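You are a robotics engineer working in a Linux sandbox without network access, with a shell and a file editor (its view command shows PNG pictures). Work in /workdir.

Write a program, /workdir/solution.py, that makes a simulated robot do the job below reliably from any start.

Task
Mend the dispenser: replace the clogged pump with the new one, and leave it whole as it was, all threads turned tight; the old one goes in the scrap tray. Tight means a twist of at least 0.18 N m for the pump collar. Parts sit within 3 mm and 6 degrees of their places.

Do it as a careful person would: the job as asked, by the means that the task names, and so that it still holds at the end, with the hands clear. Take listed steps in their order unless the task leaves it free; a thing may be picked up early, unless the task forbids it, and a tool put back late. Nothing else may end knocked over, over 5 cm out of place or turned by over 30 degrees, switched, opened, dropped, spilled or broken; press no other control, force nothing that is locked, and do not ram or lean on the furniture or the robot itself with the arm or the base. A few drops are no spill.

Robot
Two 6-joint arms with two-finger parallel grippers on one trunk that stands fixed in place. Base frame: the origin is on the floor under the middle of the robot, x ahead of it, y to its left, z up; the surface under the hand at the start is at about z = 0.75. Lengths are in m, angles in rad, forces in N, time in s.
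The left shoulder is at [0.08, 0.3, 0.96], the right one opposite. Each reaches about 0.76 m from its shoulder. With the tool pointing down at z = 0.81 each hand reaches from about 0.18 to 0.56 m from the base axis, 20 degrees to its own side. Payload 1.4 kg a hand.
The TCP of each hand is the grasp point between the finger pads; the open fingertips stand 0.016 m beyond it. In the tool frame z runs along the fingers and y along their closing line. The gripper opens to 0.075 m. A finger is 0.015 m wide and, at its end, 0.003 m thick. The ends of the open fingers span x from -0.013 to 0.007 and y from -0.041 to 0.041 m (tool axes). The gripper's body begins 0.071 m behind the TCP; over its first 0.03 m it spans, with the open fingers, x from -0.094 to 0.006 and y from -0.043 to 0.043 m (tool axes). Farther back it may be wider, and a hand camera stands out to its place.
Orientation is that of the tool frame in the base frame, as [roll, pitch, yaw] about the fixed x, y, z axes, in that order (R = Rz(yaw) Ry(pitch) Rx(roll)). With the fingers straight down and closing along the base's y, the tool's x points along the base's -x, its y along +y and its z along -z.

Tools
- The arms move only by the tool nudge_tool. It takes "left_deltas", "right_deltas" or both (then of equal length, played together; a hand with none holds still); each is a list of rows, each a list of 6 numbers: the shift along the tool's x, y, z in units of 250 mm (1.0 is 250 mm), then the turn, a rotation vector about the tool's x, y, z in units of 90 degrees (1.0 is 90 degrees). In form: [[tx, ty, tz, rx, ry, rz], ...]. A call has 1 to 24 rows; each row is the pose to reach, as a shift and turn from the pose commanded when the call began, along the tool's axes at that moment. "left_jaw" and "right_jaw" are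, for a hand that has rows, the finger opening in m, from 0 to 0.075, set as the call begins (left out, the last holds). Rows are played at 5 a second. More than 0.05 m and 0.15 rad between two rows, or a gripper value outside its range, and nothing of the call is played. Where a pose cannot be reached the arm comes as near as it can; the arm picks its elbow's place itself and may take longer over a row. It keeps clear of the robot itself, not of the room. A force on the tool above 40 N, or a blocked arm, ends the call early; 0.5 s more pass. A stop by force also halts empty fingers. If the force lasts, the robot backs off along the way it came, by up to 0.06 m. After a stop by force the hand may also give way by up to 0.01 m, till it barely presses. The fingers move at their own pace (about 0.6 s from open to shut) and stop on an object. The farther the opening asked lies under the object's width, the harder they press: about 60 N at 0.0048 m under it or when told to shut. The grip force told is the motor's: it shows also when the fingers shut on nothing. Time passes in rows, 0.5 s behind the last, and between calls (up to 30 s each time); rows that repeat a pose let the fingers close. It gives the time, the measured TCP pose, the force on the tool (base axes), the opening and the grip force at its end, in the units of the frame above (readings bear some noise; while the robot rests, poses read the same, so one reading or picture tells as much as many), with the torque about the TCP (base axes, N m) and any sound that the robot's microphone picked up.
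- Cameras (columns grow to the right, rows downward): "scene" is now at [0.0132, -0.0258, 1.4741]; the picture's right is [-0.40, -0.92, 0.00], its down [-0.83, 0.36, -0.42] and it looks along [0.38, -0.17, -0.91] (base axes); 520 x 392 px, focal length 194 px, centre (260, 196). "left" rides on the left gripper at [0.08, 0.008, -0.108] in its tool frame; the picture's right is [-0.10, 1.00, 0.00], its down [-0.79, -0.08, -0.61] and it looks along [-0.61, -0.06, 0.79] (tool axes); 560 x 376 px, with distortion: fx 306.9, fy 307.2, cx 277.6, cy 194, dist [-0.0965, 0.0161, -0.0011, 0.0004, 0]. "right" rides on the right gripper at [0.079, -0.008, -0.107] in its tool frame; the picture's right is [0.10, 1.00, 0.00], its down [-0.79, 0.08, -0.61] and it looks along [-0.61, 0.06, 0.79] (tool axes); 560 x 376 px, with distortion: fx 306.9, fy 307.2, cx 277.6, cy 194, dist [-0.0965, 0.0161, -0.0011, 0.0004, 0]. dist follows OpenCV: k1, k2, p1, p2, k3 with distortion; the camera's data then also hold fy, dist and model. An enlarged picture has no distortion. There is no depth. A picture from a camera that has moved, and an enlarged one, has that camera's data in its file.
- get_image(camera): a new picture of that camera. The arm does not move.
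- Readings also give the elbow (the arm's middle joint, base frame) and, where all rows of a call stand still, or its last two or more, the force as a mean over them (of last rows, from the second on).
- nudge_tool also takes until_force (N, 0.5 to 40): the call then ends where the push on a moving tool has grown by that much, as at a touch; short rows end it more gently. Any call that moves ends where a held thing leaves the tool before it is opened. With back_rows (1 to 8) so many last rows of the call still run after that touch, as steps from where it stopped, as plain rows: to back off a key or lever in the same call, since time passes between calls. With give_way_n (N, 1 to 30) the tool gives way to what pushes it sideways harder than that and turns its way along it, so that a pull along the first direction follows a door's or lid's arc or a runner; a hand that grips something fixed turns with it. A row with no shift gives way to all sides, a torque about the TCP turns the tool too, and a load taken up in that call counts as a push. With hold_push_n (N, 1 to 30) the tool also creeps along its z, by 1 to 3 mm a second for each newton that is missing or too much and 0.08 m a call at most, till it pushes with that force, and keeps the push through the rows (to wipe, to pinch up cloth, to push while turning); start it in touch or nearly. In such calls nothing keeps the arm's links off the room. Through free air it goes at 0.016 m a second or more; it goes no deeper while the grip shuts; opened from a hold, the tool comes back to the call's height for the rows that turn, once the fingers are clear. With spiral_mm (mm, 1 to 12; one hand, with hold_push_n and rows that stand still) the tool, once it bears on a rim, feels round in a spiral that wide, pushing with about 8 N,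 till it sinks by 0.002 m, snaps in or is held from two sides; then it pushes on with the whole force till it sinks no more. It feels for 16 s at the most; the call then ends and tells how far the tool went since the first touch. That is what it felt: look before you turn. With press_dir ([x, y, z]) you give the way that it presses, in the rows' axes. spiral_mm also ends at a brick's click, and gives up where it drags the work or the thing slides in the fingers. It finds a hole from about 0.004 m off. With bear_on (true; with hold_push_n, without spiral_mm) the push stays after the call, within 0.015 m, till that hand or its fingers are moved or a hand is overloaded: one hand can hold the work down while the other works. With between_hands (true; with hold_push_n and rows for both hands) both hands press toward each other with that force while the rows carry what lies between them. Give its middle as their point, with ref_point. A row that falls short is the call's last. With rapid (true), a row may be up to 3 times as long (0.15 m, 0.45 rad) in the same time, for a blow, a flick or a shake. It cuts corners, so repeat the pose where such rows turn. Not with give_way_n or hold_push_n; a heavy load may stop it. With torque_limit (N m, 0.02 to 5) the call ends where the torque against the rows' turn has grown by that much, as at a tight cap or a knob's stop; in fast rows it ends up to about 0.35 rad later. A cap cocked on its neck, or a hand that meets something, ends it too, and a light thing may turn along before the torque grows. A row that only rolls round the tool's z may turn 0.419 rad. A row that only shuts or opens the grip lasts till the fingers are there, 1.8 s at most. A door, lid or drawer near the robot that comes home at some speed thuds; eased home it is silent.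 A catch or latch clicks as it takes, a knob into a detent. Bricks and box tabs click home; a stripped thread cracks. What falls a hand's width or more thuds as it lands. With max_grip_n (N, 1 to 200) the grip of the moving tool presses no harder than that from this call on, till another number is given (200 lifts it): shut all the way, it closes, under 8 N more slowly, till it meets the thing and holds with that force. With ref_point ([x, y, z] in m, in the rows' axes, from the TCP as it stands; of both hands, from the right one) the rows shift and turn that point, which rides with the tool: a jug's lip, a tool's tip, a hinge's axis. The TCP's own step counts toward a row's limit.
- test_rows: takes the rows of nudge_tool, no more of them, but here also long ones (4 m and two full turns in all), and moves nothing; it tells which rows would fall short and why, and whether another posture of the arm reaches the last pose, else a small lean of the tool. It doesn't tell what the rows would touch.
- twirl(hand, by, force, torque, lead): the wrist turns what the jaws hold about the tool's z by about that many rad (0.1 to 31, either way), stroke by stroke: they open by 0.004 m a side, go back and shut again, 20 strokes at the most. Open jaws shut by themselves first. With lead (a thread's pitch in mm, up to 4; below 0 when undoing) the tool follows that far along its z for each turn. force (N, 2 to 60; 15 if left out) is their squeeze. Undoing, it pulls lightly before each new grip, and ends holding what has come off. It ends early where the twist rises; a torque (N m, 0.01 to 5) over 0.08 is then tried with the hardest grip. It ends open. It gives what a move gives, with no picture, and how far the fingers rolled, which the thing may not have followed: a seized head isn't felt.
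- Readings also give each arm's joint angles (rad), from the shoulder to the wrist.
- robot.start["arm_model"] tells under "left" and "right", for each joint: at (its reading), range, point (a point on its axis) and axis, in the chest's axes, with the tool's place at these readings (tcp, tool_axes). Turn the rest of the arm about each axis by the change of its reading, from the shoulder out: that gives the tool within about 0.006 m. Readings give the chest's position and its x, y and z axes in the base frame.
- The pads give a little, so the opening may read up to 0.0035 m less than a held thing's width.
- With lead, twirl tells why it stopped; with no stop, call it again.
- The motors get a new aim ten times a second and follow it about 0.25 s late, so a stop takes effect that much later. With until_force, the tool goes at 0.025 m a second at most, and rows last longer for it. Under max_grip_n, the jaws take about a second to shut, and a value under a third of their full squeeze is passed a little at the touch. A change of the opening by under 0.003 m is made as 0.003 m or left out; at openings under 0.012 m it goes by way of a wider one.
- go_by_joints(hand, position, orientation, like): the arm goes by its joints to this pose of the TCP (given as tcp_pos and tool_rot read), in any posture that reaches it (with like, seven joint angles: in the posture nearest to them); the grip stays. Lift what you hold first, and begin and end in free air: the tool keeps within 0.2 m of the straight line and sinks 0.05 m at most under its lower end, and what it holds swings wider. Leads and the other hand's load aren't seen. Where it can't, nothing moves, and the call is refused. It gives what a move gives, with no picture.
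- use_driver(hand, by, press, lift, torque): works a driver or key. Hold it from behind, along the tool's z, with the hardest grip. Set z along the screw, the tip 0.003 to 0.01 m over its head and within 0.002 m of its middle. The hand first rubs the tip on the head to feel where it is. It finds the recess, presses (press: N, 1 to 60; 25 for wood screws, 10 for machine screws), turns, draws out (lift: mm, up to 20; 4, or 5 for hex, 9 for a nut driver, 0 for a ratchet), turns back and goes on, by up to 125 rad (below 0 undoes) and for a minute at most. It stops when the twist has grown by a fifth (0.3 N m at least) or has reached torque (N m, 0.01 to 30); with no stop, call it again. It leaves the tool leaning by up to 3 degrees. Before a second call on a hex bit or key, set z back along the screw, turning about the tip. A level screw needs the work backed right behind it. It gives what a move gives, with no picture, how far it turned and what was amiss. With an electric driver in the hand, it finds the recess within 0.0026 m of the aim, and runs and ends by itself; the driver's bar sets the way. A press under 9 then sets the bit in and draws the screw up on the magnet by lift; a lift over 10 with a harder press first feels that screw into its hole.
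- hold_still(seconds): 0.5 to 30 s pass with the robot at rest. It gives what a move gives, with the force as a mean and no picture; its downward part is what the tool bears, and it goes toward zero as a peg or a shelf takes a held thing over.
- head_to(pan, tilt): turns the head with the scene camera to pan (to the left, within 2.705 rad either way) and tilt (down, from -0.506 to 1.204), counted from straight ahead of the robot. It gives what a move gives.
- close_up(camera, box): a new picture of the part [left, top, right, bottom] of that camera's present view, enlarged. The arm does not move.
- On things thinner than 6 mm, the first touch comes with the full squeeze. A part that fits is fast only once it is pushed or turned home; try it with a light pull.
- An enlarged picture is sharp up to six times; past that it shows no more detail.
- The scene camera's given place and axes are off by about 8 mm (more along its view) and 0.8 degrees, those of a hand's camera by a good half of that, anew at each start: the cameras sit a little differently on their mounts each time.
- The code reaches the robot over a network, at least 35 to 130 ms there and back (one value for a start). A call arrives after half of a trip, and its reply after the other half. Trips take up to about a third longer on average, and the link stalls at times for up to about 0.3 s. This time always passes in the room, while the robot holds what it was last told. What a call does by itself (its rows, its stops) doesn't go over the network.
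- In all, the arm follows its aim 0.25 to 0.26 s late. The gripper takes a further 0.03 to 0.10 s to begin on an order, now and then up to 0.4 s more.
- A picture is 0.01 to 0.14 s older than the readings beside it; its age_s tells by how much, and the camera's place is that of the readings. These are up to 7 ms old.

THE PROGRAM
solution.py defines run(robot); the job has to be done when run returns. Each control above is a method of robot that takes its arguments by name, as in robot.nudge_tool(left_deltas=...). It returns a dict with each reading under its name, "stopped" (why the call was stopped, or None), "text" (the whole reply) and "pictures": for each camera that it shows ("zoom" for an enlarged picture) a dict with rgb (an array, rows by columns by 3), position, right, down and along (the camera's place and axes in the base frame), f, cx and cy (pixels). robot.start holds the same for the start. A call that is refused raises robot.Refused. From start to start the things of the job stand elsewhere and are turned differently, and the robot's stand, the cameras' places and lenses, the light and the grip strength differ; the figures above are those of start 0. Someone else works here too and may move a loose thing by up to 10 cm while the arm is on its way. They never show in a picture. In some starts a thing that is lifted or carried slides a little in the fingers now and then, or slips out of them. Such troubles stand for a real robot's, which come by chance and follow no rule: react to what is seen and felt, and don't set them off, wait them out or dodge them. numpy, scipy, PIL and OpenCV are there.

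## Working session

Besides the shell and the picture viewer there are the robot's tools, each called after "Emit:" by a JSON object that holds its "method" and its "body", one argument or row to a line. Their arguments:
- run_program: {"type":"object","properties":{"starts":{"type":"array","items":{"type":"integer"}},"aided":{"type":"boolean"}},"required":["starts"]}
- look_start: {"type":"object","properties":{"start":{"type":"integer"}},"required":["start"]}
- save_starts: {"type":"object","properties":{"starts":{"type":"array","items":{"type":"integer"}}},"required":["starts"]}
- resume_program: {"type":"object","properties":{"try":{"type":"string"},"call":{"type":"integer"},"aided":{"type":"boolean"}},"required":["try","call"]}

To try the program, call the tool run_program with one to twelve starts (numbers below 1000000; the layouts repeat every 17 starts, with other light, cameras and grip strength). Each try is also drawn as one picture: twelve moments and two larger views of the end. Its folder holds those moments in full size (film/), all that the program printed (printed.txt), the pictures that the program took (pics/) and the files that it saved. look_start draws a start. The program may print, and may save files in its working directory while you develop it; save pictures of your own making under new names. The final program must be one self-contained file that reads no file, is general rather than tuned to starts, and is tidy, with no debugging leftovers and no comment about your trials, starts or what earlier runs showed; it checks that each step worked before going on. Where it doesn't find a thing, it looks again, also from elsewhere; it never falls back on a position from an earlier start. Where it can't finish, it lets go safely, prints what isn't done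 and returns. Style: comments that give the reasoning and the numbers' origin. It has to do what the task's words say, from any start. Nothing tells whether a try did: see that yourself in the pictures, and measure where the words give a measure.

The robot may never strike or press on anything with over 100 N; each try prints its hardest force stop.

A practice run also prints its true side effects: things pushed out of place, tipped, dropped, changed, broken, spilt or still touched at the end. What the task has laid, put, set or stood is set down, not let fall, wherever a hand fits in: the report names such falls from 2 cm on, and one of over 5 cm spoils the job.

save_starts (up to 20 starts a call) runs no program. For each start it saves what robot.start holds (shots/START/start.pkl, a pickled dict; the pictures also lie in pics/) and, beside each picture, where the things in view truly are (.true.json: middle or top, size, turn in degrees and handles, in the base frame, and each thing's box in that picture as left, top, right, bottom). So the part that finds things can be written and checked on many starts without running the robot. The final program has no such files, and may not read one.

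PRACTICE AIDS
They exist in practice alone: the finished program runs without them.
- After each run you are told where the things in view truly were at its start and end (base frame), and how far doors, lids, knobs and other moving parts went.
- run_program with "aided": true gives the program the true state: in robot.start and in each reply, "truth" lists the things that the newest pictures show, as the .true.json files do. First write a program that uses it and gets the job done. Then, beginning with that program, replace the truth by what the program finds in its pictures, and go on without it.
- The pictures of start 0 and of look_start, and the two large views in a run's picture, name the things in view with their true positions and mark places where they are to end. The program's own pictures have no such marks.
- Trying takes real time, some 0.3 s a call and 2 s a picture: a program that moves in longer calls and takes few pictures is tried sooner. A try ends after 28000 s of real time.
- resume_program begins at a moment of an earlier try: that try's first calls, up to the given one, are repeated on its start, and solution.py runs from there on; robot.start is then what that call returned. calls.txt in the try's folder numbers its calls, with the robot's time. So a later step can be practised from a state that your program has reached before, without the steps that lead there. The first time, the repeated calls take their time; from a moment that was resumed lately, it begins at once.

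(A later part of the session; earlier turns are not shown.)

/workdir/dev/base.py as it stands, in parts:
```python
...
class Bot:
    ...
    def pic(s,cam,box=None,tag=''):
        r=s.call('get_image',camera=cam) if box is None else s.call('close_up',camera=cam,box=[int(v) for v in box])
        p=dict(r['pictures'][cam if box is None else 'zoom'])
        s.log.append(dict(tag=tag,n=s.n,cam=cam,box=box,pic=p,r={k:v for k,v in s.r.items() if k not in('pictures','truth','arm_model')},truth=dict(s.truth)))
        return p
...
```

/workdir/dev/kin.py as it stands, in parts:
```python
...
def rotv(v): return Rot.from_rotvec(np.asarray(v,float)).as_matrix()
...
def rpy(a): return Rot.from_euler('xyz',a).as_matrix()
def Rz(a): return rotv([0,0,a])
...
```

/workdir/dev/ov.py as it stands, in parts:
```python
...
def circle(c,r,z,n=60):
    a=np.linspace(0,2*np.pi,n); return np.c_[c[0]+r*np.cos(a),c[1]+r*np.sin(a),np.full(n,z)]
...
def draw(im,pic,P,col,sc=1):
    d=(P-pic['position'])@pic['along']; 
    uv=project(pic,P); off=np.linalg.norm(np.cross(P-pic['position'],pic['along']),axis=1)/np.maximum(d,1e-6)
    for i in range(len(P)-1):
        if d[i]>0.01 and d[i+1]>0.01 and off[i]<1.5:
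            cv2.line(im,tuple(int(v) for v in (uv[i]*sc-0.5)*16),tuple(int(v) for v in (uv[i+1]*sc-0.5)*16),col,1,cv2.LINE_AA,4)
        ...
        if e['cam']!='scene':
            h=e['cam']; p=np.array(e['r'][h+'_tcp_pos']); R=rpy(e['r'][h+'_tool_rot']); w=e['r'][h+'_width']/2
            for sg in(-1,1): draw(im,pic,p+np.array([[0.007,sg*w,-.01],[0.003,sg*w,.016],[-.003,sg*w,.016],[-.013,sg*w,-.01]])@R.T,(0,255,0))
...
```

View /workdir/m.png

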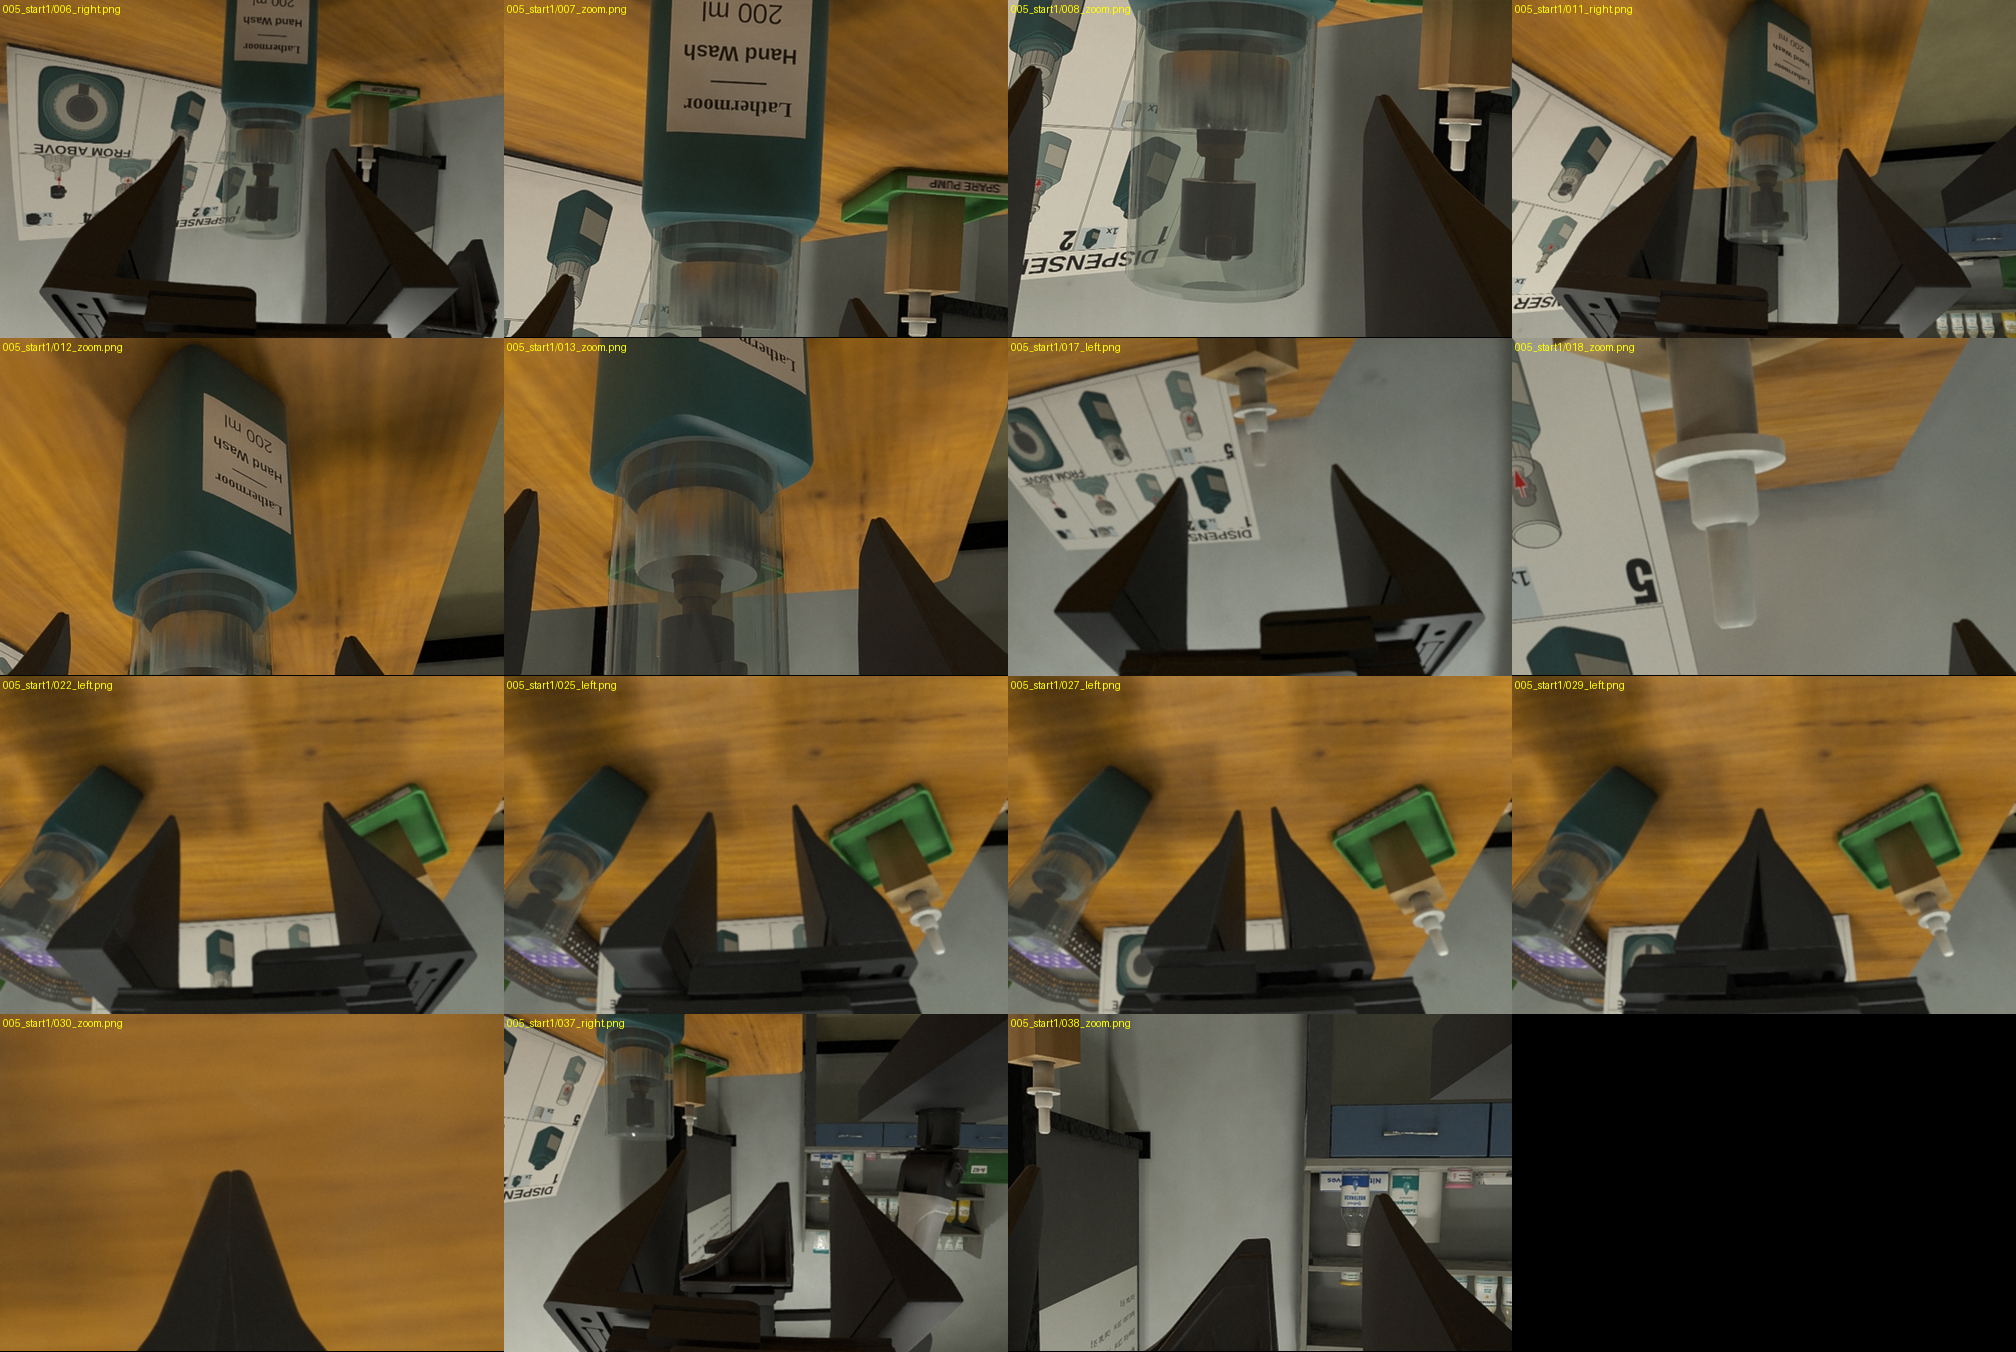

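```bash
cd /workdir; cat > dev/vis.py <<'EOF'
import cv2
from scipy.spatial import ConvexHull
def frame(R=np.eye(3),p=(0,0,0)):
    T=np.eye(4);T[:3,:3]=R;T[:3,3]=p;return T
def inv(T): return frame(T[:3,:3].T,-T[:3,:3].T@T[:3,3])
def apply(T,P): return np.asarray(P)@T[:3,:3].T+T[:3,3]
def twist(x): return frame(rotv(x[3:6]),x[:3])
def ortho(M):
    u,_,vt=np.linalg.svd(M);return u@vt
def ring(z,a,b=None,r=None,n=12):
    b=a if b is None else b; r=min(a,b) if r is None else r
    t=(np.arange(4*n)+0.5)*np.pi/2/n if r>=min(a,b) else (np.linspace(0,np.pi/2,n)[None]+np.arange(4)[:,None]*np.pi/2).ravel()
    k=np.repeat(np.arange(4),n); sx=np.array([1,-1,-1,1])[k]; sy=np.array([1,1,-1,-1])[k]
    return np.c_[sx*(a-r)+r*np.cos(t),sy*(b-r)+r*np.sin(t),np.full(4*n,z)]
class Solid:
    def __init__(s,name,rings,colour=None,creases=(),clear=False,weight=1.):
        s.name=name; s.V=np.concatenate(rings); s.colour=colour; s.clear=clear; s.weight=weight
        st=np.cumsum([0]+[len(r) for r in rings]); s.loops=[np.arange(st[k],st[k+1]) for k in creases]
        s._pl=None
    @property
    def planes(s):
        if s._pl is None: s._pl=np.unique(np.round(ConvexHull(s.V,qhull_options='QJ').equations,5),axis=0)
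        return s._pl
    def hides(s,eye,P,margin=0.0003):
        """which points P the solid hides from the eye (both in its frame)"""
        N=s.planes[:,:3]; d0=N@eye+s.planes[:,3]+margin; dd=(P-eye)@N.T
        with np.errstate(divide='ignore',invalid='ignore'): t=-d0/dd
        enter=np.where(dd<0,t,0).max(1); leave=np.where(dd>0,t,1).min(1)
        return np.maximum(enter,0)<np.minimum(leave,1)
class View:
    def __init__(s,pic):
        rgb=np.ascontiguousarray(pic['rgb']); s.f=pic['f']; s.c=np.array([pic['cx'],pic['cy']])-0.5
        s.valid=np.ones(rgb.shape[:2],bool)
        if 'dist' in pic:
            K=np.array([[s.f,0,s.c[0]],[0,pic['fy'],s.c[1]],[0,0,1]]); K2=K.copy(); K2[1,1]=s.f
            m=cv2.initUndistortRectifyMap(K,np.array(pic['dist'],float),None,K2,rgb.shape[1::-1],cv2.CV_32FC1)
            rgb=cv2.remap(rgb,*m,cv2.INTER_CUBIC,borderMode=cv2.BORDER_REPLICATE)
        s.rgb=rgb; s.im=cv2.GaussianBlur(rgb.astype(np.float32),(0,0),0.7); s.h,s.w=rgb.shape[:2]
        s.read=frame(ortho(np.c_[pic['right'],pic['down'],pic['along']]),pic['position'])
    def px(s,P): return s.c+s.f*P[...,:2]/np.maximum(P[...,2:],1e-3)
    def inside(s,u,m=2): return (u[...,0]>=m)&(u[...,0]<s.w-1-m)&(u[...,1]>=m)&(u[...,1]<s.h-1-m)
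    def at(s,u,im=None):
        u=u.astype(np.float32); im=s.im if im is None else im
        return cv2.remap(im,u[...,0],u[...,1],cv2.INTER_LINEAR,borderMode=cv2.BORDER_REPLICATE)
def sig(x): return 1/(1+np.exp(-np.clip(x,-30,30)))
def likeness(colour,c):
    r,g,b=c[...,0]+4,c[...,1]+4,c[...,2]+4; rg=np.log(r/g); gb=np.log(g/b)
    if colour=='teal': return sig((-rg-0.12)/0.06)*sig((0.42-gb)/0.06)
    if colour=='green': return sig((-rg-0.15)/0.06)*sig((gb-0.4)/0.06)
    if colour=='red': return sig((rg-0.75)/0.08)*sig((0.55-gb)/0.08)
    if colour=='black': return sig((85-r)/10)*sig((0.6-gb)/0.1)
    return np.ones(r.shape)
def outline(view,placed,k,gap=5):
    """visible contour samples of solid k: vertex pairs, blend, pixel, outward normal"""
    sol,T=placed[k]; C=apply(T,sol.V)
    if C[:,2].min()<0.01: return None
    U=view.px(C); hull=cv2.convexHull(U.astype(np.float32),returnPoints=False)[:,0]
    out=[]
    for n,loop in enumerate([hull]+sol.loops):
        i,j=loop,np.roll(loop,-1); e=U[j]-U[i]; ln=np.linalg.norm(e,axis=1)
        if n: ln=np.where(np.isin(i,hull)&np.isin(j,hull),0,ln)
        cum=np.r_[0,np.cumsum(ln)]
        if cum[-1]<gap: continue
        sarr=np.arange(gap/2,cum[-1],max(gap,cum[-1]/400)); m=np.searchsorted(cum,sarr,side='right')-1; t=(sarr-cum[m])/ln[m]
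        t=t*C[i[m],2]/(t*C[i[m],2]+(1-t)*C[j[m],2])
        nr=np.c_[e[m,1],-e[m,0]]/ln[m,None]
        nr*=np.sign(np.sum(nr*(U[i[m]]-U[loop].mean(0)),1))[:,None]
        out.append((i[m],j[m],t,nr,np.full(len(m),n)))
    if not out: return None
    i,j,t,nr,kind=[np.concatenate(a) for a in zip(*out)]
    P=C[i]*(1-t[:,None])+C[j]*t[:,None]; u=view.px(P); ok=view.inside(u)
    for so,To in placed:
        if so.clear or not ok.any(): continue
        Ti=inv(To); idx=np.flatnonzero(ok)
        ok[idx[so.hides(Ti[:3,3],apply(Ti,P[idx]),0.0003 if so is sol else -0.0003 if so.weight else -0.002)]]=False
    return dict(i=i[ok],j=j[ok],t=t[ok],n=nr[ok],u=u[ok],kind=kind[ok],z=P[ok,2]) if ok.any() else None
def seek(view,o,colour,reach):
    """best edge along each normal: offset in px and strength 0..1"""
    L=int(np.ceil(reach))+4; s=np.arange(-L,L+1.); n=o['n']; tg=np.c_[-n[:,1],n[:,0]]
    u=o['u'][:,None]+s[None,:,None]*n[:,None]
    c=sum(view.at(u+a*tg[:,None]) for a in(-1.5,0,1.5))/3
    g=np.linalg.norm(c[:,2:]-c[:,:-2],axis=2)[:,2:-2]
    rel=g/(c[:,3:-3].mean(2)+25); score=rel/(rel+0.1)
    if colour:
        lk=likeness(colour,c); m=(o['kind']==0)[:,None]
        score=score*np.where(m,(0.05+0.95*lk[:,:-6])*(1-0.6*lk[:,6:]),0.5)
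    s=s[3:-3]; peak=np.zeros(g.shape,bool); peak[:,1:-1]=(g[:,1:-1]>=g[:,:-2])&(g[:,1:-1]>g[:,2:])
    score=score*peak*view.inside(u[:,3:-3])
    k=np.clip((score*np.exp(-0.5*(s/reach)**2)).argmax(1),1,len(s)-2); a=np.arange(len(k))
    den=g[a,k-1]-2*g[a,k]+g[a,k+1]
    return s[k]+np.clip(0.5*(g[a,k-1]-g[a,k+1])/np.minimum(den,-1e-6),-1,1),score[a,k]
def fit(scene,x,sigma,reaches=(12,8,5,3,2),x0=None,extra=None):
    x=np.array(x,float); x0=np.zeros(len(x)) if x0 is None else np.array(x0,float); sigma=np.array(sigma,float)
    for reach in reaches:
        obs=[]
        for vi,(view,placed) in enumerate(scene(x)):
            for k,(sol,T) in enumerate(placed):
                o=outline(view,placed,k) if sol.weight else None
                if o is None: continue
                d,w=seek(view,o,sol.colour,reach); o.update(v=vi,k=k,goal=o['u']+d[:,None]*o['n'],w=w,wt=sol.weight,name=sol.name); obs.append(o)
        if not obs: return x,None
        def res(x):
            sc=scene(x); r=[]
            for o in obs:
                view,placed=sc[o['v']]; sol,T=placed[o['k']]; t=o['t'][:,None]
                r.append(np.sum((view.px(apply(T,sol.V[o['i']]*(1-t)+sol.V[o['j']]*t))-o['goal'])*o['n'],1))
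            return np.concatenate(r)
        w0=np.concatenate([o['w']**2*o['wt'] for o in obs]); r=res(x); h=1e-5
        J=np.stack([(res(x+h*e)-r)/h for e in np.eye(len(x))],1); dx=np.zeros(len(x))
        if extra: re=extra(x); Je=np.stack([(extra(x+h*e)-re)/h for e in np.eye(len(x))],1)
        for c in (reach,reach/2,reach/3,reach/3,reach/3,reach/3):
            c=max(c,0.6); w=w0/(1+((r+J@dx)/c)**2)**2/(2*c)**2
            H=J.T@(J*w[:,None])+np.diag(sigma**-2); g=J.T@(w*r)+(x-x0)/sigma**2
            if extra: H=H+Je.T@Je; g=g+Je.T@re
            dx=-np.linalg.solve(H,g)
        x=x+dx
    r=res(x); k=0
    for o in obs: o['r']=r[k:k+len(o['w'])]; k+=len(o['w']); o['good']=(np.abs(o['r'])<1.2)&(o['w']>0.2)
    return x,dict(obs=obs,cov=np.linalg.inv(H),good=np.concatenate([o['good'] for o in obs]).mean())
def render(view,placed,sc=1,col=(255,0,255)):
    im=cv2.resize(view.rgb,None,fx=sc,fy=sc,interpolation=cv2.INTER_CUBIC)
    for k in range(len(placed)):
        o=outline(view,placed,k,gap=3)
        if o is None: continue
        for u in o['u']: cv2.circle(im,tuple(int(round(v)) for v in (u+0.5)*sc-0.5),0 if sc<2 else 1,col if placed[k][0].weight else (0,255,0),-1)
    return im
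def tile(ims,cols,out='/workdir/m.png'):
    h=max(i.shape[0] for i in ims);w=max(i.shape[1] for i in ims)
    W=np.zeros((h*((len(ims)+cols-1)//cols),w*cols,3),np.uint8)
    for k,i in enumerate(ims): W[h*(k//cols):h*(k//cols)+i.shape[0],w*(k%cols):w*(k%cols)+i.shape[1]]=i
    cv2.imwrite(out,W[...,::-1])
def shift_search(view,placed,colour,rng=90):
    """image shift that best lays the solids of this colour on such pixels"""
    m=np.zeros((view.h+2*rng,view.w+2*rng),np.uint8)
    for sol,T in placed:
        if sol.colour==colour: cv2.fillConvexPoly(m,cv2.convexHull((view.px(apply(T,sol.V))+rng).astype(np.int32)),1)
    t=m.astype(np.float32)-0.7*(cv2.dilate(m,np.ones((15,15),np.uint8))-m)
    s=cv2.matchTemplate(t,likeness(colour,view.im).astype(np.float32)-0.3,cv2.TM_CCORR)
    k=np.unravel_index(s.argmax(),s.shape); return np.array([rng-k[1],rng-k[0]])
EOF
cat > dev/lib.py <<'EOF'
import sys,pickle,json
for f in('kin','base','vis'): exec(open(f'/workdir/dev/{f}.py').read())
np.set_printoptions(precision=2,suppress=True,linewidth=170)
def load(run): return pickle.load(open(f'/workdir/runs/{run}/log.pkl','rb'))
EOF
cat > dev/a1.py <<'EOF'
from lib import *
mm=1e-3
def bottle(g):
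    a,rc,zb,ch,zt,zs,rs,lw,l0,l1,rr,zr,rcol,rh,rcv=g*mm
    return [Solid('body',[ring(0,a-ch,r=rc-ch),ring(zb,a,r=rc),ring(zt,a,r=rc),ring(zs,rs)],'teal'),
      Solid('label',[np.array([[-lw,-a-d,l0],[lw,-a-d,l0],[lw,-a-d,l1],[-lw,-a-d,l1]]) for d in(2e-4,3e-4)]),
      Solid('ring',[ring(zs,rr),ring(zr,rr)],weight=.3),
      Solid('collar',[ring(.107,rcol),ring(.128,rcol)],weight=.3),
      Solid('head',[ring(.143,rh),ring(.165,rh)]),
      Solid('cover',[ring(zs,rcv),ring(.172,rcv)],clear=True,weight=.5)]
g0=np.array([29,11,2,2,88,95,27,21,30,72,24.5,103,19,11,27.])
A=load('004_start1');B=load('005_start1')
E=[A[k] for k in(0,2,3,4,5,6,11,12,13)]+[B[k] for k in(0,1,2,3,4,5)]
V=[View(e['pic']) for e in E]
t=A[0]['truth']['hand wash dispenser']; Tb=frame(Rz(np.radians(t['yaw'])),t['centre'][:2]+[.75])
S=bottle(g0); X=[]; ims=[]
for e,v in zip(E,V):
    sc=lambda x:[(v,[(s,inv(v.read@twist(x))@Tb) for s in S])]
    d=shift_search(v,sc(np.zeros(6))[0][1],'teal',int(90*v.f/307))
    x=np.array([0,0,0,d[1]/v.f,-d[0]/v.f,0])
    x,info=fit(sc,x,[.015]*3+[.08]*3,(20,14,10,8,6,4,3,2)); X.append(x)
    print(e['cam'],x[:3]*1e3,np.degrees(x[3:]),round(info['good'],2))
    ims.append(render(*sc(x)[0]))
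pickle.dump(X,open('X.pkl','wb'))
tile(ims,4)
EOF
cd dev; time python3 a1.py
```

```text
Traceback (most recent call last):
  File "/workdir/dev/a1.py", line 19, in <module>
    d=shift_search(v,sc(np.zeros(6))[0][1],'teal',int(90*v.f/307))
  File "<string>", line 138, in shift_search
cv2.error: OpenCV(4.12.0) /io/opencv/modules/imgproc/src/templmatch.cpp:1168: error: (-215:Assertion failed) (depth == CV_8U || depth == CV_32F) && type == _templ.type() && _img.dims() <= 2 in function 'matchTemplate'


real	0m0.531s
user	0m0.509s
sys	0m0.155s
```

View /workdir/m.png

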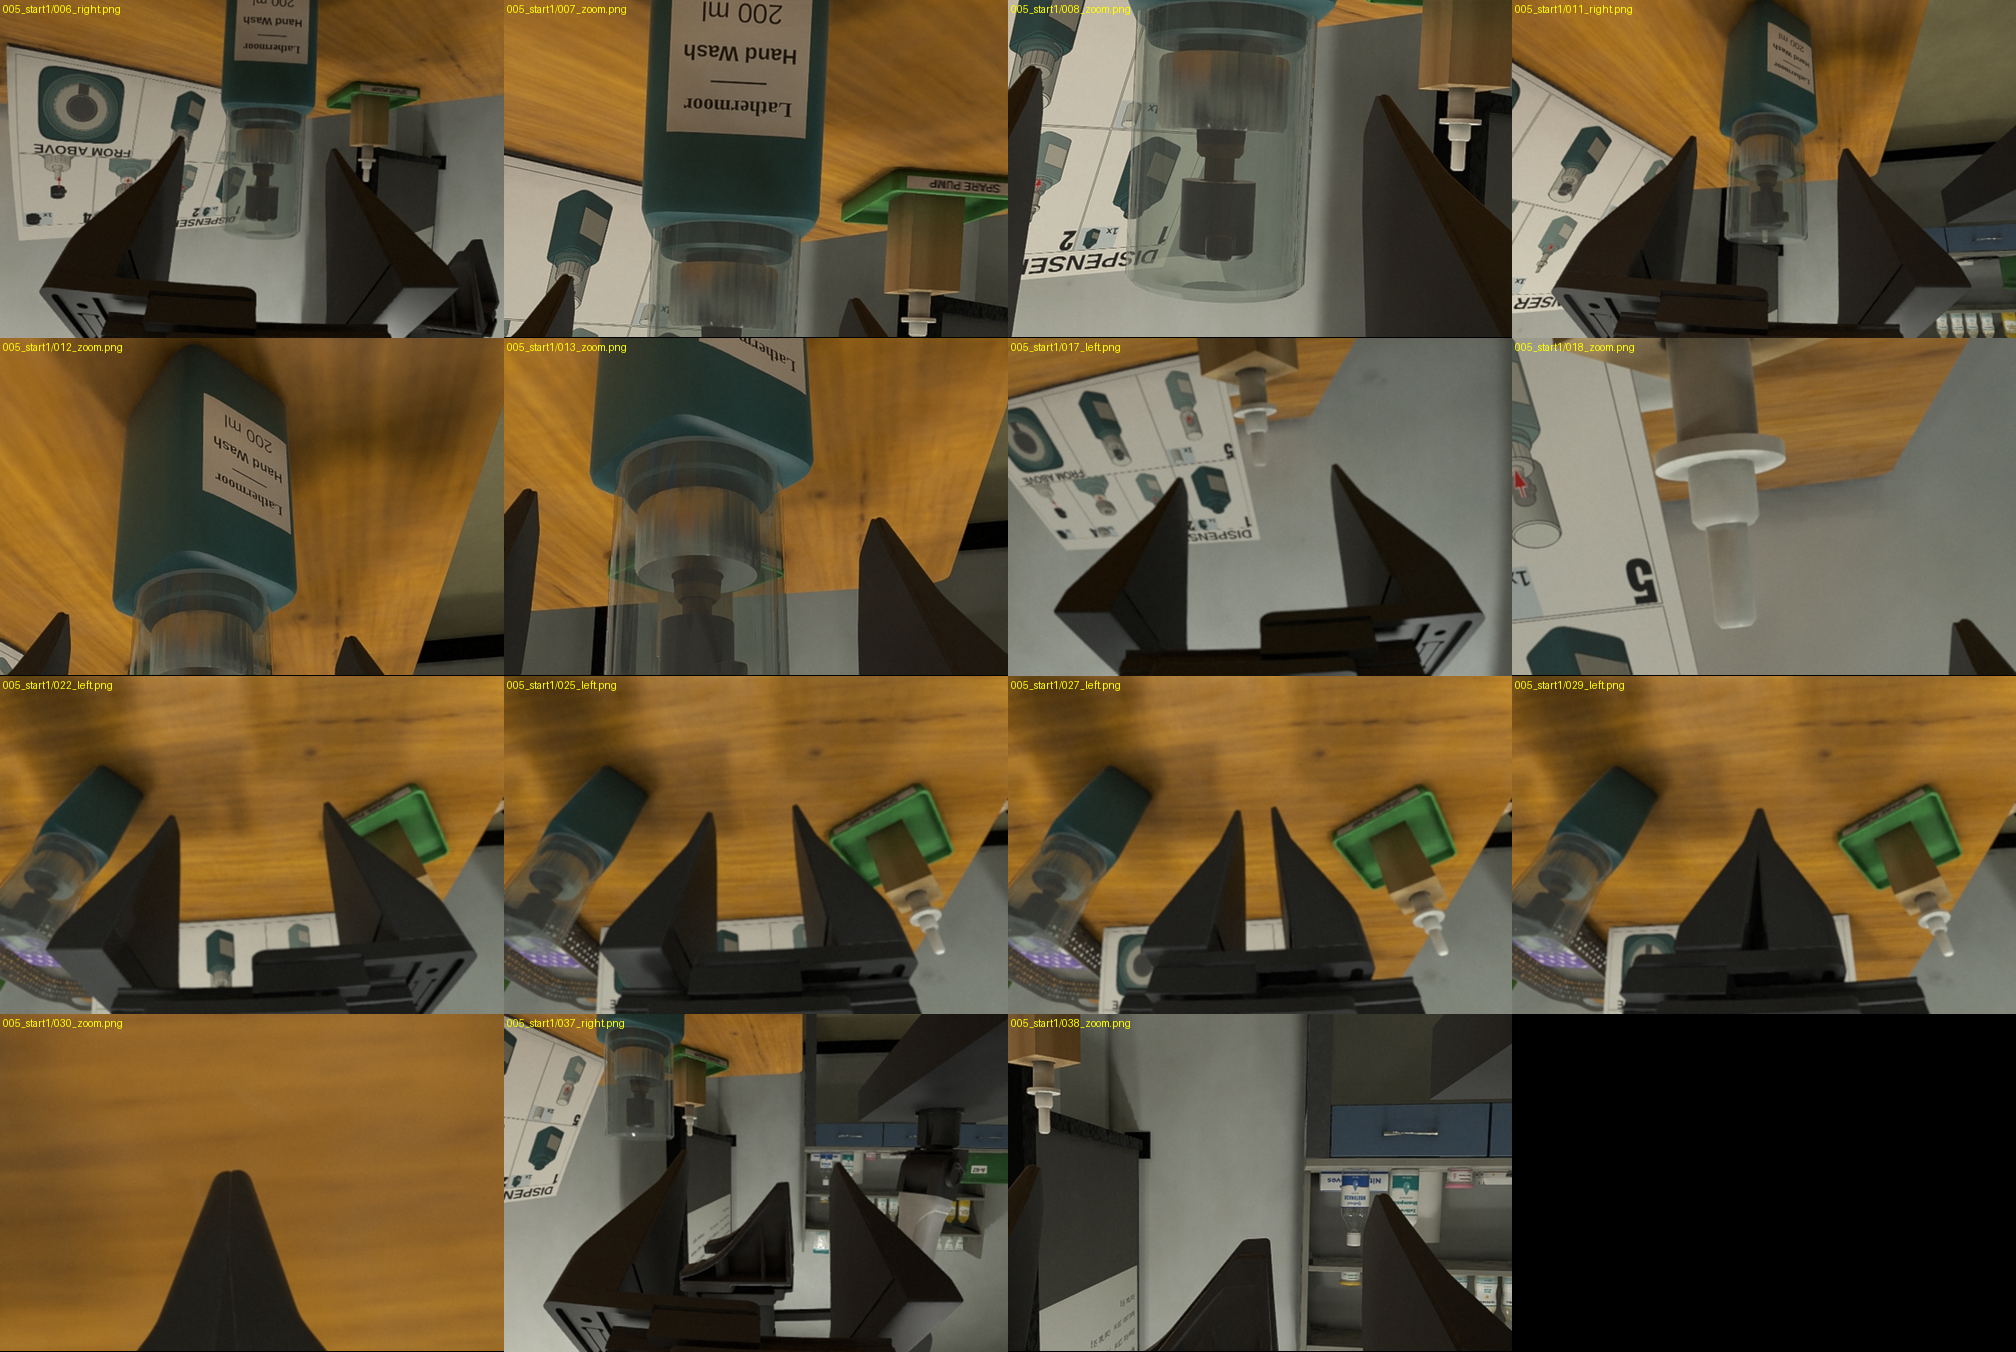

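```bash
cd /workdir/dev; sed -i 's/s=cv2.matchTemplate(t,/s=cv2.matchTemplate(t.astype(np.float32),/' vis.py; cat >> a1.py <<'EOF'
# joint fit of dimensions
def sc2(x):
    S=bottle(g0+x[:15]); out=[]
    for k,v in enumerate(V): 
        T=inv(v.read@twist(x[15+6*k:21+6*k]))@Tb; out.append((v,[(s,T) for s in S]))
    return out
x=np.r_[np.zeros(15),np.concatenate(X)]
sg=np.r_[[.02,3,2,2,4,1,2,3,8,8,2,2,.3,.3,.3],np.tile([.015]*3+[.08]*3,len(V))]
x,info=fit(sc2,x,sg,(20,14,10,8,6,4,3,2,2))
print(g0+x[:15]); X=x[15:].reshape(-1,6)
for e,xx in zip(E,X): print(e['cam'],xx[:3]*1e3,np.degrees(xx[3:]))
pickle.dump(X,open('X.pkl','wb'))
tile([render(*sc2(x)[k]) for k in(0,1,4,7,10,11,12,13,14)],3)
EOF
time python3 a1.py
```

```text
scene [ 1.03  0.92 -0.74] [ 0.15  2.35 -1.31] 0.29
left [-2.12 10.53  2.39] [-3.51 -3.14  0.73] 0.74
left [-8.39  4.83  5.05] [-4.12 -2.16  0.47] 0.75
left [-6.75  2.24  6.49] [-3.99 -2.51  0.83] 0.68
left [-2.32 10.62  0.58] [-3.15 -1.1   2.51] 0.51
left [-5.92 -0.45 -3.84] [-1.62 -3.18 -1.85] 0.55
right [-5.12 -5.23 -2.14] [ 1.36 -1.77  2.08] 0.77
right [-4.04 -4.84 -3.15] [ 1.46 -2.49  2.18] 0.88
right [ -3.69 -11.6   -5.81] [ 5.89 -1.27  1.69] 0.42
right [-3.97 -6.04 -2.07] [ 1.31 -2.14  2.21] 0.83
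right [ -4.01 -17.46  -4.09] [-0.74 -2.02  2.51] 0.54
right [-9.09 -5.4  -3.12] [ 1.61 -0.58  2.06] 0.59
right [  0.57 -13.28  -1.02] [-1.12 -1.63  3.8 ] 0.56
right [ 6.03 -3.99 -0.11] [ 2.83 -3.57  4.04] 0.43
right [-7.65 -7.67 -2.98] [0.65 0.61 2.05] 0.66
[ 29.     9.25   1.99   2.01  91.83  95.04  27.19  21.58  23.36  69.08  23.93 101.99  19.35  11.01  26.94]
scene [ 0.25  0.8  -0.78] [-0.21  2.3  -1.59]
left [-6.53  9.8   1.75] [-3.7  -2.12  0.59]
left [-9.98  5.78  4.77] [-3.86 -1.76  0.48]
left [-11.72   2.77   6.33] [-3.9  -1.13 -0.13]
left [-1.29  9.87  0.23] [-3.21 -1.41  2.9 ]
left [-6.69  0.28 -3.71] [-1.43 -2.98 -1.74]
right [-1.74 -0.47 -3.24] [ 2.58 -2.61  2.05]
right [-4.07 -1.48 -4.9 ] [ 2.26 -2.49  2.1 ]
right [ -0.6  -19.97 -11.35] [ 3.28 -2.29  2.03]
right [-2.02 -1.01 -2.5 ] [ 2.91 -2.77  1.99]
right [-1.75 -1.84 -2.75] [ 2.58 -2.84  1.96]
right [-8.35 -2.54 -2.27] [ 2.44 -0.82  2.08]
right [ 2.23 -2.54 -2.71] [ 2.31 -2.29  3.55]
right [ 3.87 -0.56 -3.56] [ 2.73 -2.84  3.56]
right [ 3.63 -1.88 -3.42] [ 2.41 -2.76  3.6 ]
real	0m3.674s
user	0m4.742s
sys	0m0.160s
```

View /workdir/m.png

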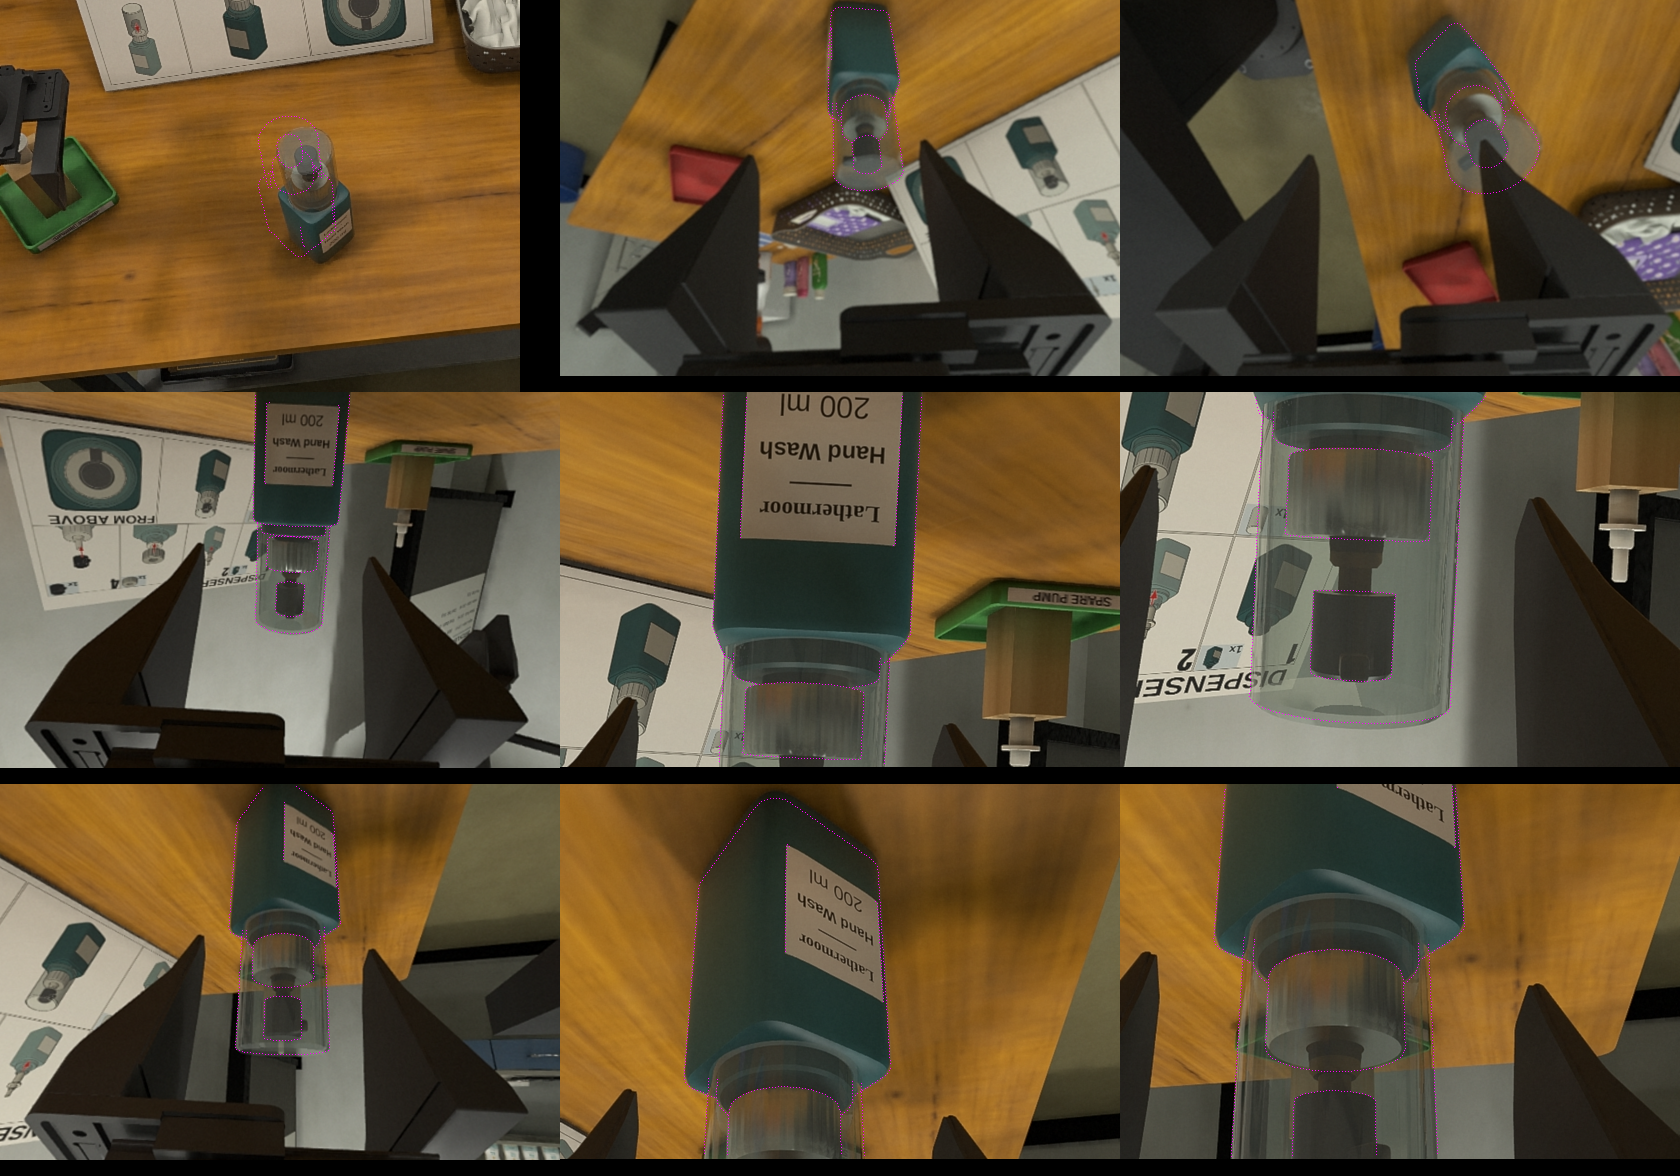

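```bash
cd /workdir/dev; cat > a2.py <<'EOF'
from lib import *
B=load('005_start1')
def br(im,g=0.55): return (255*(im/255.)**g).astype(np.uint8)
v=View(B[8]['pic']); a=cv2.resize(br(v.rgb)[110:376,0:560],None,fx=2.6,fy=2.6,interpolation=cv2.INTER_CUBIC)
v=View(B[10]['pic']); b=cv2.resize(br(v.rgb)[110:376,110:450],None,fx=2.6,fy=2.6,interpolation=cv2.INTER_CUBIC)
v=View(B[13]['pic']); c=cv2.resize(br(v.rgb)[170:345,180:340],None,fx=3.55,fy=3.55,interpolation=cv2.INTER_CUBIC)
W=np.zeros((1384,1456,3),np.uint8); W[:692]=a; W[692:,:884]=b; W[692:692+c.shape[0],886:886+c.shape[1]]=c
cv2.imwrite('/workdir/m.png',W[...,::-1])
EOF
python3 a2.py
```

```text
(no output)
```

View /workdir/m.png

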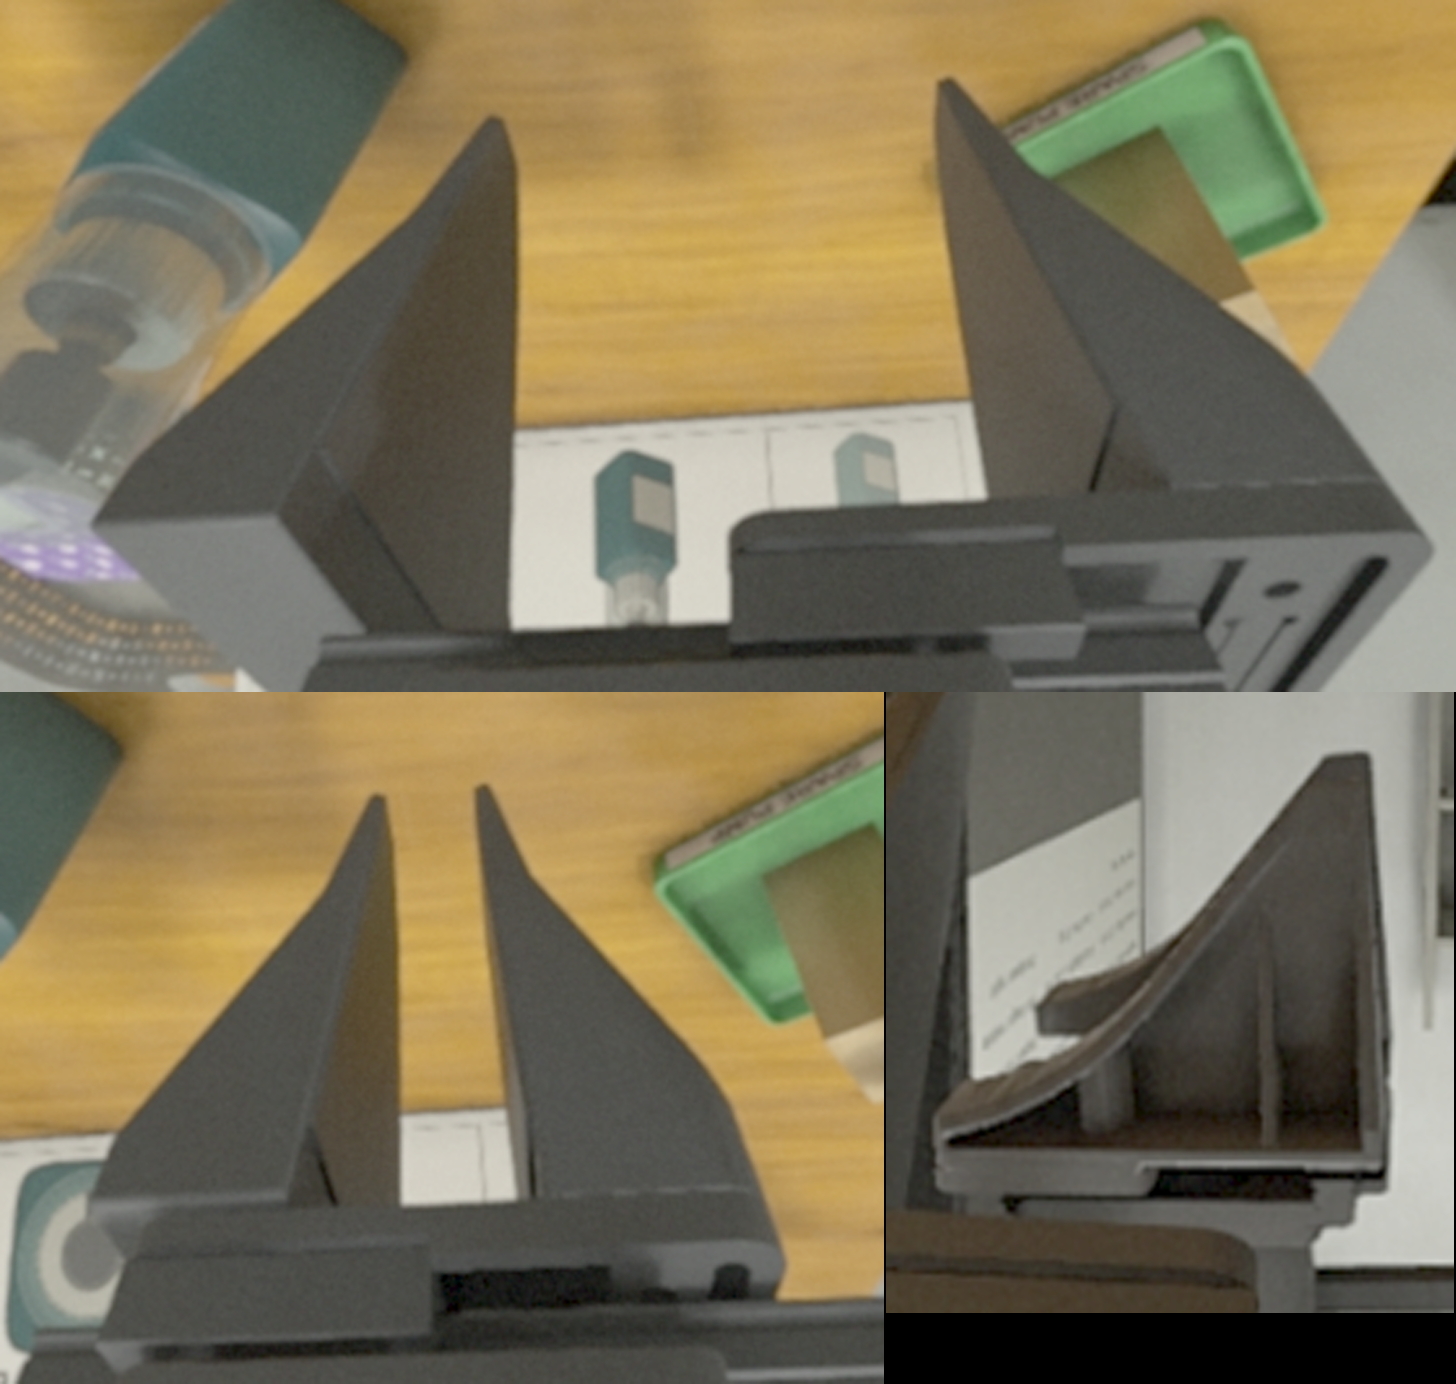

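```bash
cd /workdir/dev; cat > a3.py <<'EOF'
from lib import *
mm=1e-3
XF=5.
def fingers(g,w):
    z=np.r_[16,g[0:3]]; yo=g[3:7]; xb=g[7:11]; yi=np.r_[0,g[11:14]]; out=[]
    for sg in(-1,1):
        R=[np.array([[XF,sg*(w/2+yi[k]),z[k]],[XF,sg*(w/2+yo[k]),z[k]],[xb[k],sg*(w/2+min(yo[k],yi[k]+3)),z[k]],[xb[k],sg*(w/2+yi[k]),z[k]]])*mm for k in range(4)]
        for k in range(3): out.append(Solid('f',R[k:k+2],'black'))
    out.append(Solid('body',[ring(z*mm,.05,.075,.001,2)+[-.044,0,0] for z in(-63,-100)],weight=0))
    return out
g0=np.array([-5,-45,-63, 2.5,5.5,22,25, -3,-17,-45,-80, .3,1,2.])
E=[]
for s in range(0,17):
    d=pickle.load(open(f'../shots/{s}/start.pkl','rb'))
    for h in('left','right'): E.append((d['pictures'][h],d,h,len(E)))
B=load('005_start1')
for k in(8,9,10,11): E.append((B[k]['pic'],B[k]['r'],'left',2))
V=[View(e[0]) for e in E]
M=[inv(frame(rpy(e[1][e[2]+'_tool_rot']),e[1][e[2]+'_tcp_pos']))@v.read for e,v in zip(E,V)]
print(np.array([m[:3,3]*1e3 for m in M[:8]]))
W=[e[1][e[2]+'_width']*1e3 for e in E]
X=np.zeros((34,6)); g=g0.copy(); SG=[.005]*3+[.008]*3
for it in range(2):
    for k in range(34):
        S=fingers(g,W[k]); sc=lambda x:[(V[k],[(s,inv(M[k]@twist(x))) for s in S])]
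        X[k],info=fit(sc,X[k],SG,(20,14,10,6,4,3,2))
    sel=[2,3,4,5,8,9,12,13,34,35,36,37]; ids=sorted(set(E[k][3] for k in sel))
    def sc(x):
        S={w:fingers(g0+x[:14],w) for w in set(W[k] for k in sel)}
        return [(V[k],[(s,T) for T in [inv(M[k]@twist(x[14+6*ids.index(E[k][3]):][:6]))] for s in S[W[k]]]) for k in sel]
    x,info=fit(sc,np.r_[g-g0,X[ids].ravel()],np.r_[[8,8,1,1,2,4,4,3,6,10,10,.5,1,1],np.tile(SG,len(ids))],(8,5,3,2))
    g=g0+x[:14]; print(g,info['good'])
print(np.c_[X[:,:3]*1e3,np.degrees(X[:,3:])]); 
Y=np.array([M[k][:3,:3]@X[k,:3] for k in range(34)])*1e3; print(Y.mean(0),Y.std(0),np.degrees(X[:,3:]).mean(0),np.degrees(X[:,3:]).std(0))
tile([render(*sc(x)[k],sc=1.5)[130:] for k in(0,1,9,10)],2)
EOF
time python3 a3.py
```

```text
[[  80.01    6.8  -107.64]
 [  79.64   -8.06 -107.75]
 [  79.17    7.89 -107.61]
 [  79.4    -7.97 -108.75]
 [  80.08    6.97 -107.38]
 [  80.38   -7.48 -108.55]
 [  79.84    8.16 -107.33]
 [  79.09   -7.98 -108.5 ]]
[ -9.95 -46.32 -62.97   3.04   7.55  22.77  26.68  -5.89 -28.49 -54.47 -80.     0.56   1.78   1.99] 0.8482418260333128
[ -9.91 -48.45 -63.     3.05   7.57  23.69  24.07  -5.83 -28.48 -55.34 -80.     0.58   1.73   2.02] 0.8706467661691543
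[[ 0.45 -3.06 -0.9   0.08 -0.3  -0.44]
 [-0.67 -1.53 -9.85 -0.05 -0.01 -0.03]
 [ 0.74  3.49  5.83 -0.22 -0.21 -0.3 ]
 [-3.93 -1.38  5.05 -0.15 -0.06  0.06]
 [ 1.68  1.8  -4.74  0.13  0.02  0.21]
 [ 3.26 -1.12 -3.86  0.22 -0.02 -0.28]
 [ 3.51  6.1  -5.28 -0.23  0.06  0.07]
 [ 0.33  2.09  7.35 -0.15  0.12  0.23]
 [ 1.5  -4.51  5.27 -0.01 -0.07  0.1 ]
 [-1.39  0.08  3.53  0.3   0.04  0.11]
 [ 8.16 -1.86  1.03  0.12  0.09  0.07]
 [ 2.57 -0.24  5.29  0.05  0.22  0.35]
 [-1.24 -2.81  7.68 -0.2  -0.08  0.07]
 [-3.98  3.34  6.04 -0.2  -0.05 -0.03]
 [-0.09  1.94  5.    0.15 -0.14 -0.13]
 [-1.86 -4.85  0.44 -0.01  0.16  0.26]
 [-3.17 -0.5  -6.49 -0.07  0.06  0.25]
 [-0.86  0.69  0.44 -0.13  0.15  0.18]
 [ 3.77 -1.16 -0.29  0.   -0.01 -0.26]
 [-5.17 -1.94  0.18  0.01 -0.    0.15]
 [-1.91  0.93 -6.22 -0.22 -0.17 -0.2 ]
 [ 1.16 -1.44 -2.56 -0.03  0.23  0.34]
 [-3.03 -1.57  5.12 -0.15 -0.22 -0.09]
 [-3.93 -3.3  -1.5   0.03 -0.09 -0.15]
 [ 0.95  3.92  4.62 -0.25  0.12  0.38]
 [ 1.22  0.04 -4.93 -0.    0.13  0.03]
 [ 2.05 -3.74  5.41 -0.03 -0.22 -0.37]
 [ 1.19  0.76 11.5  -0.03  0.1   0.  ]
 [-4.37  2.31  8.3  -0.09 -0.12 -0.01]
 [-4.35 -7.2   1.67 -0.03 -0.02  0.07]
 [ 1.3   5.34  5.6  -0.23 -0.08 -0.11]
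 [-1.04 -2.93  7.99  0.1   0.17  0.1 ]
 [-5.01  6.7   5.74  0.08 -0.25 -0.26]
 [ 1.14 -2.92 -0.37  0.18  0.01 -0.19]]
[-0.98 -0.42  1.6 ] [4.14 3.01 4.25] [-0.03 -0.01  0.  ] [0.14 0.14 0.21]
real	0m4.012s
user	0m4.900s
sys	0m0.199s
```

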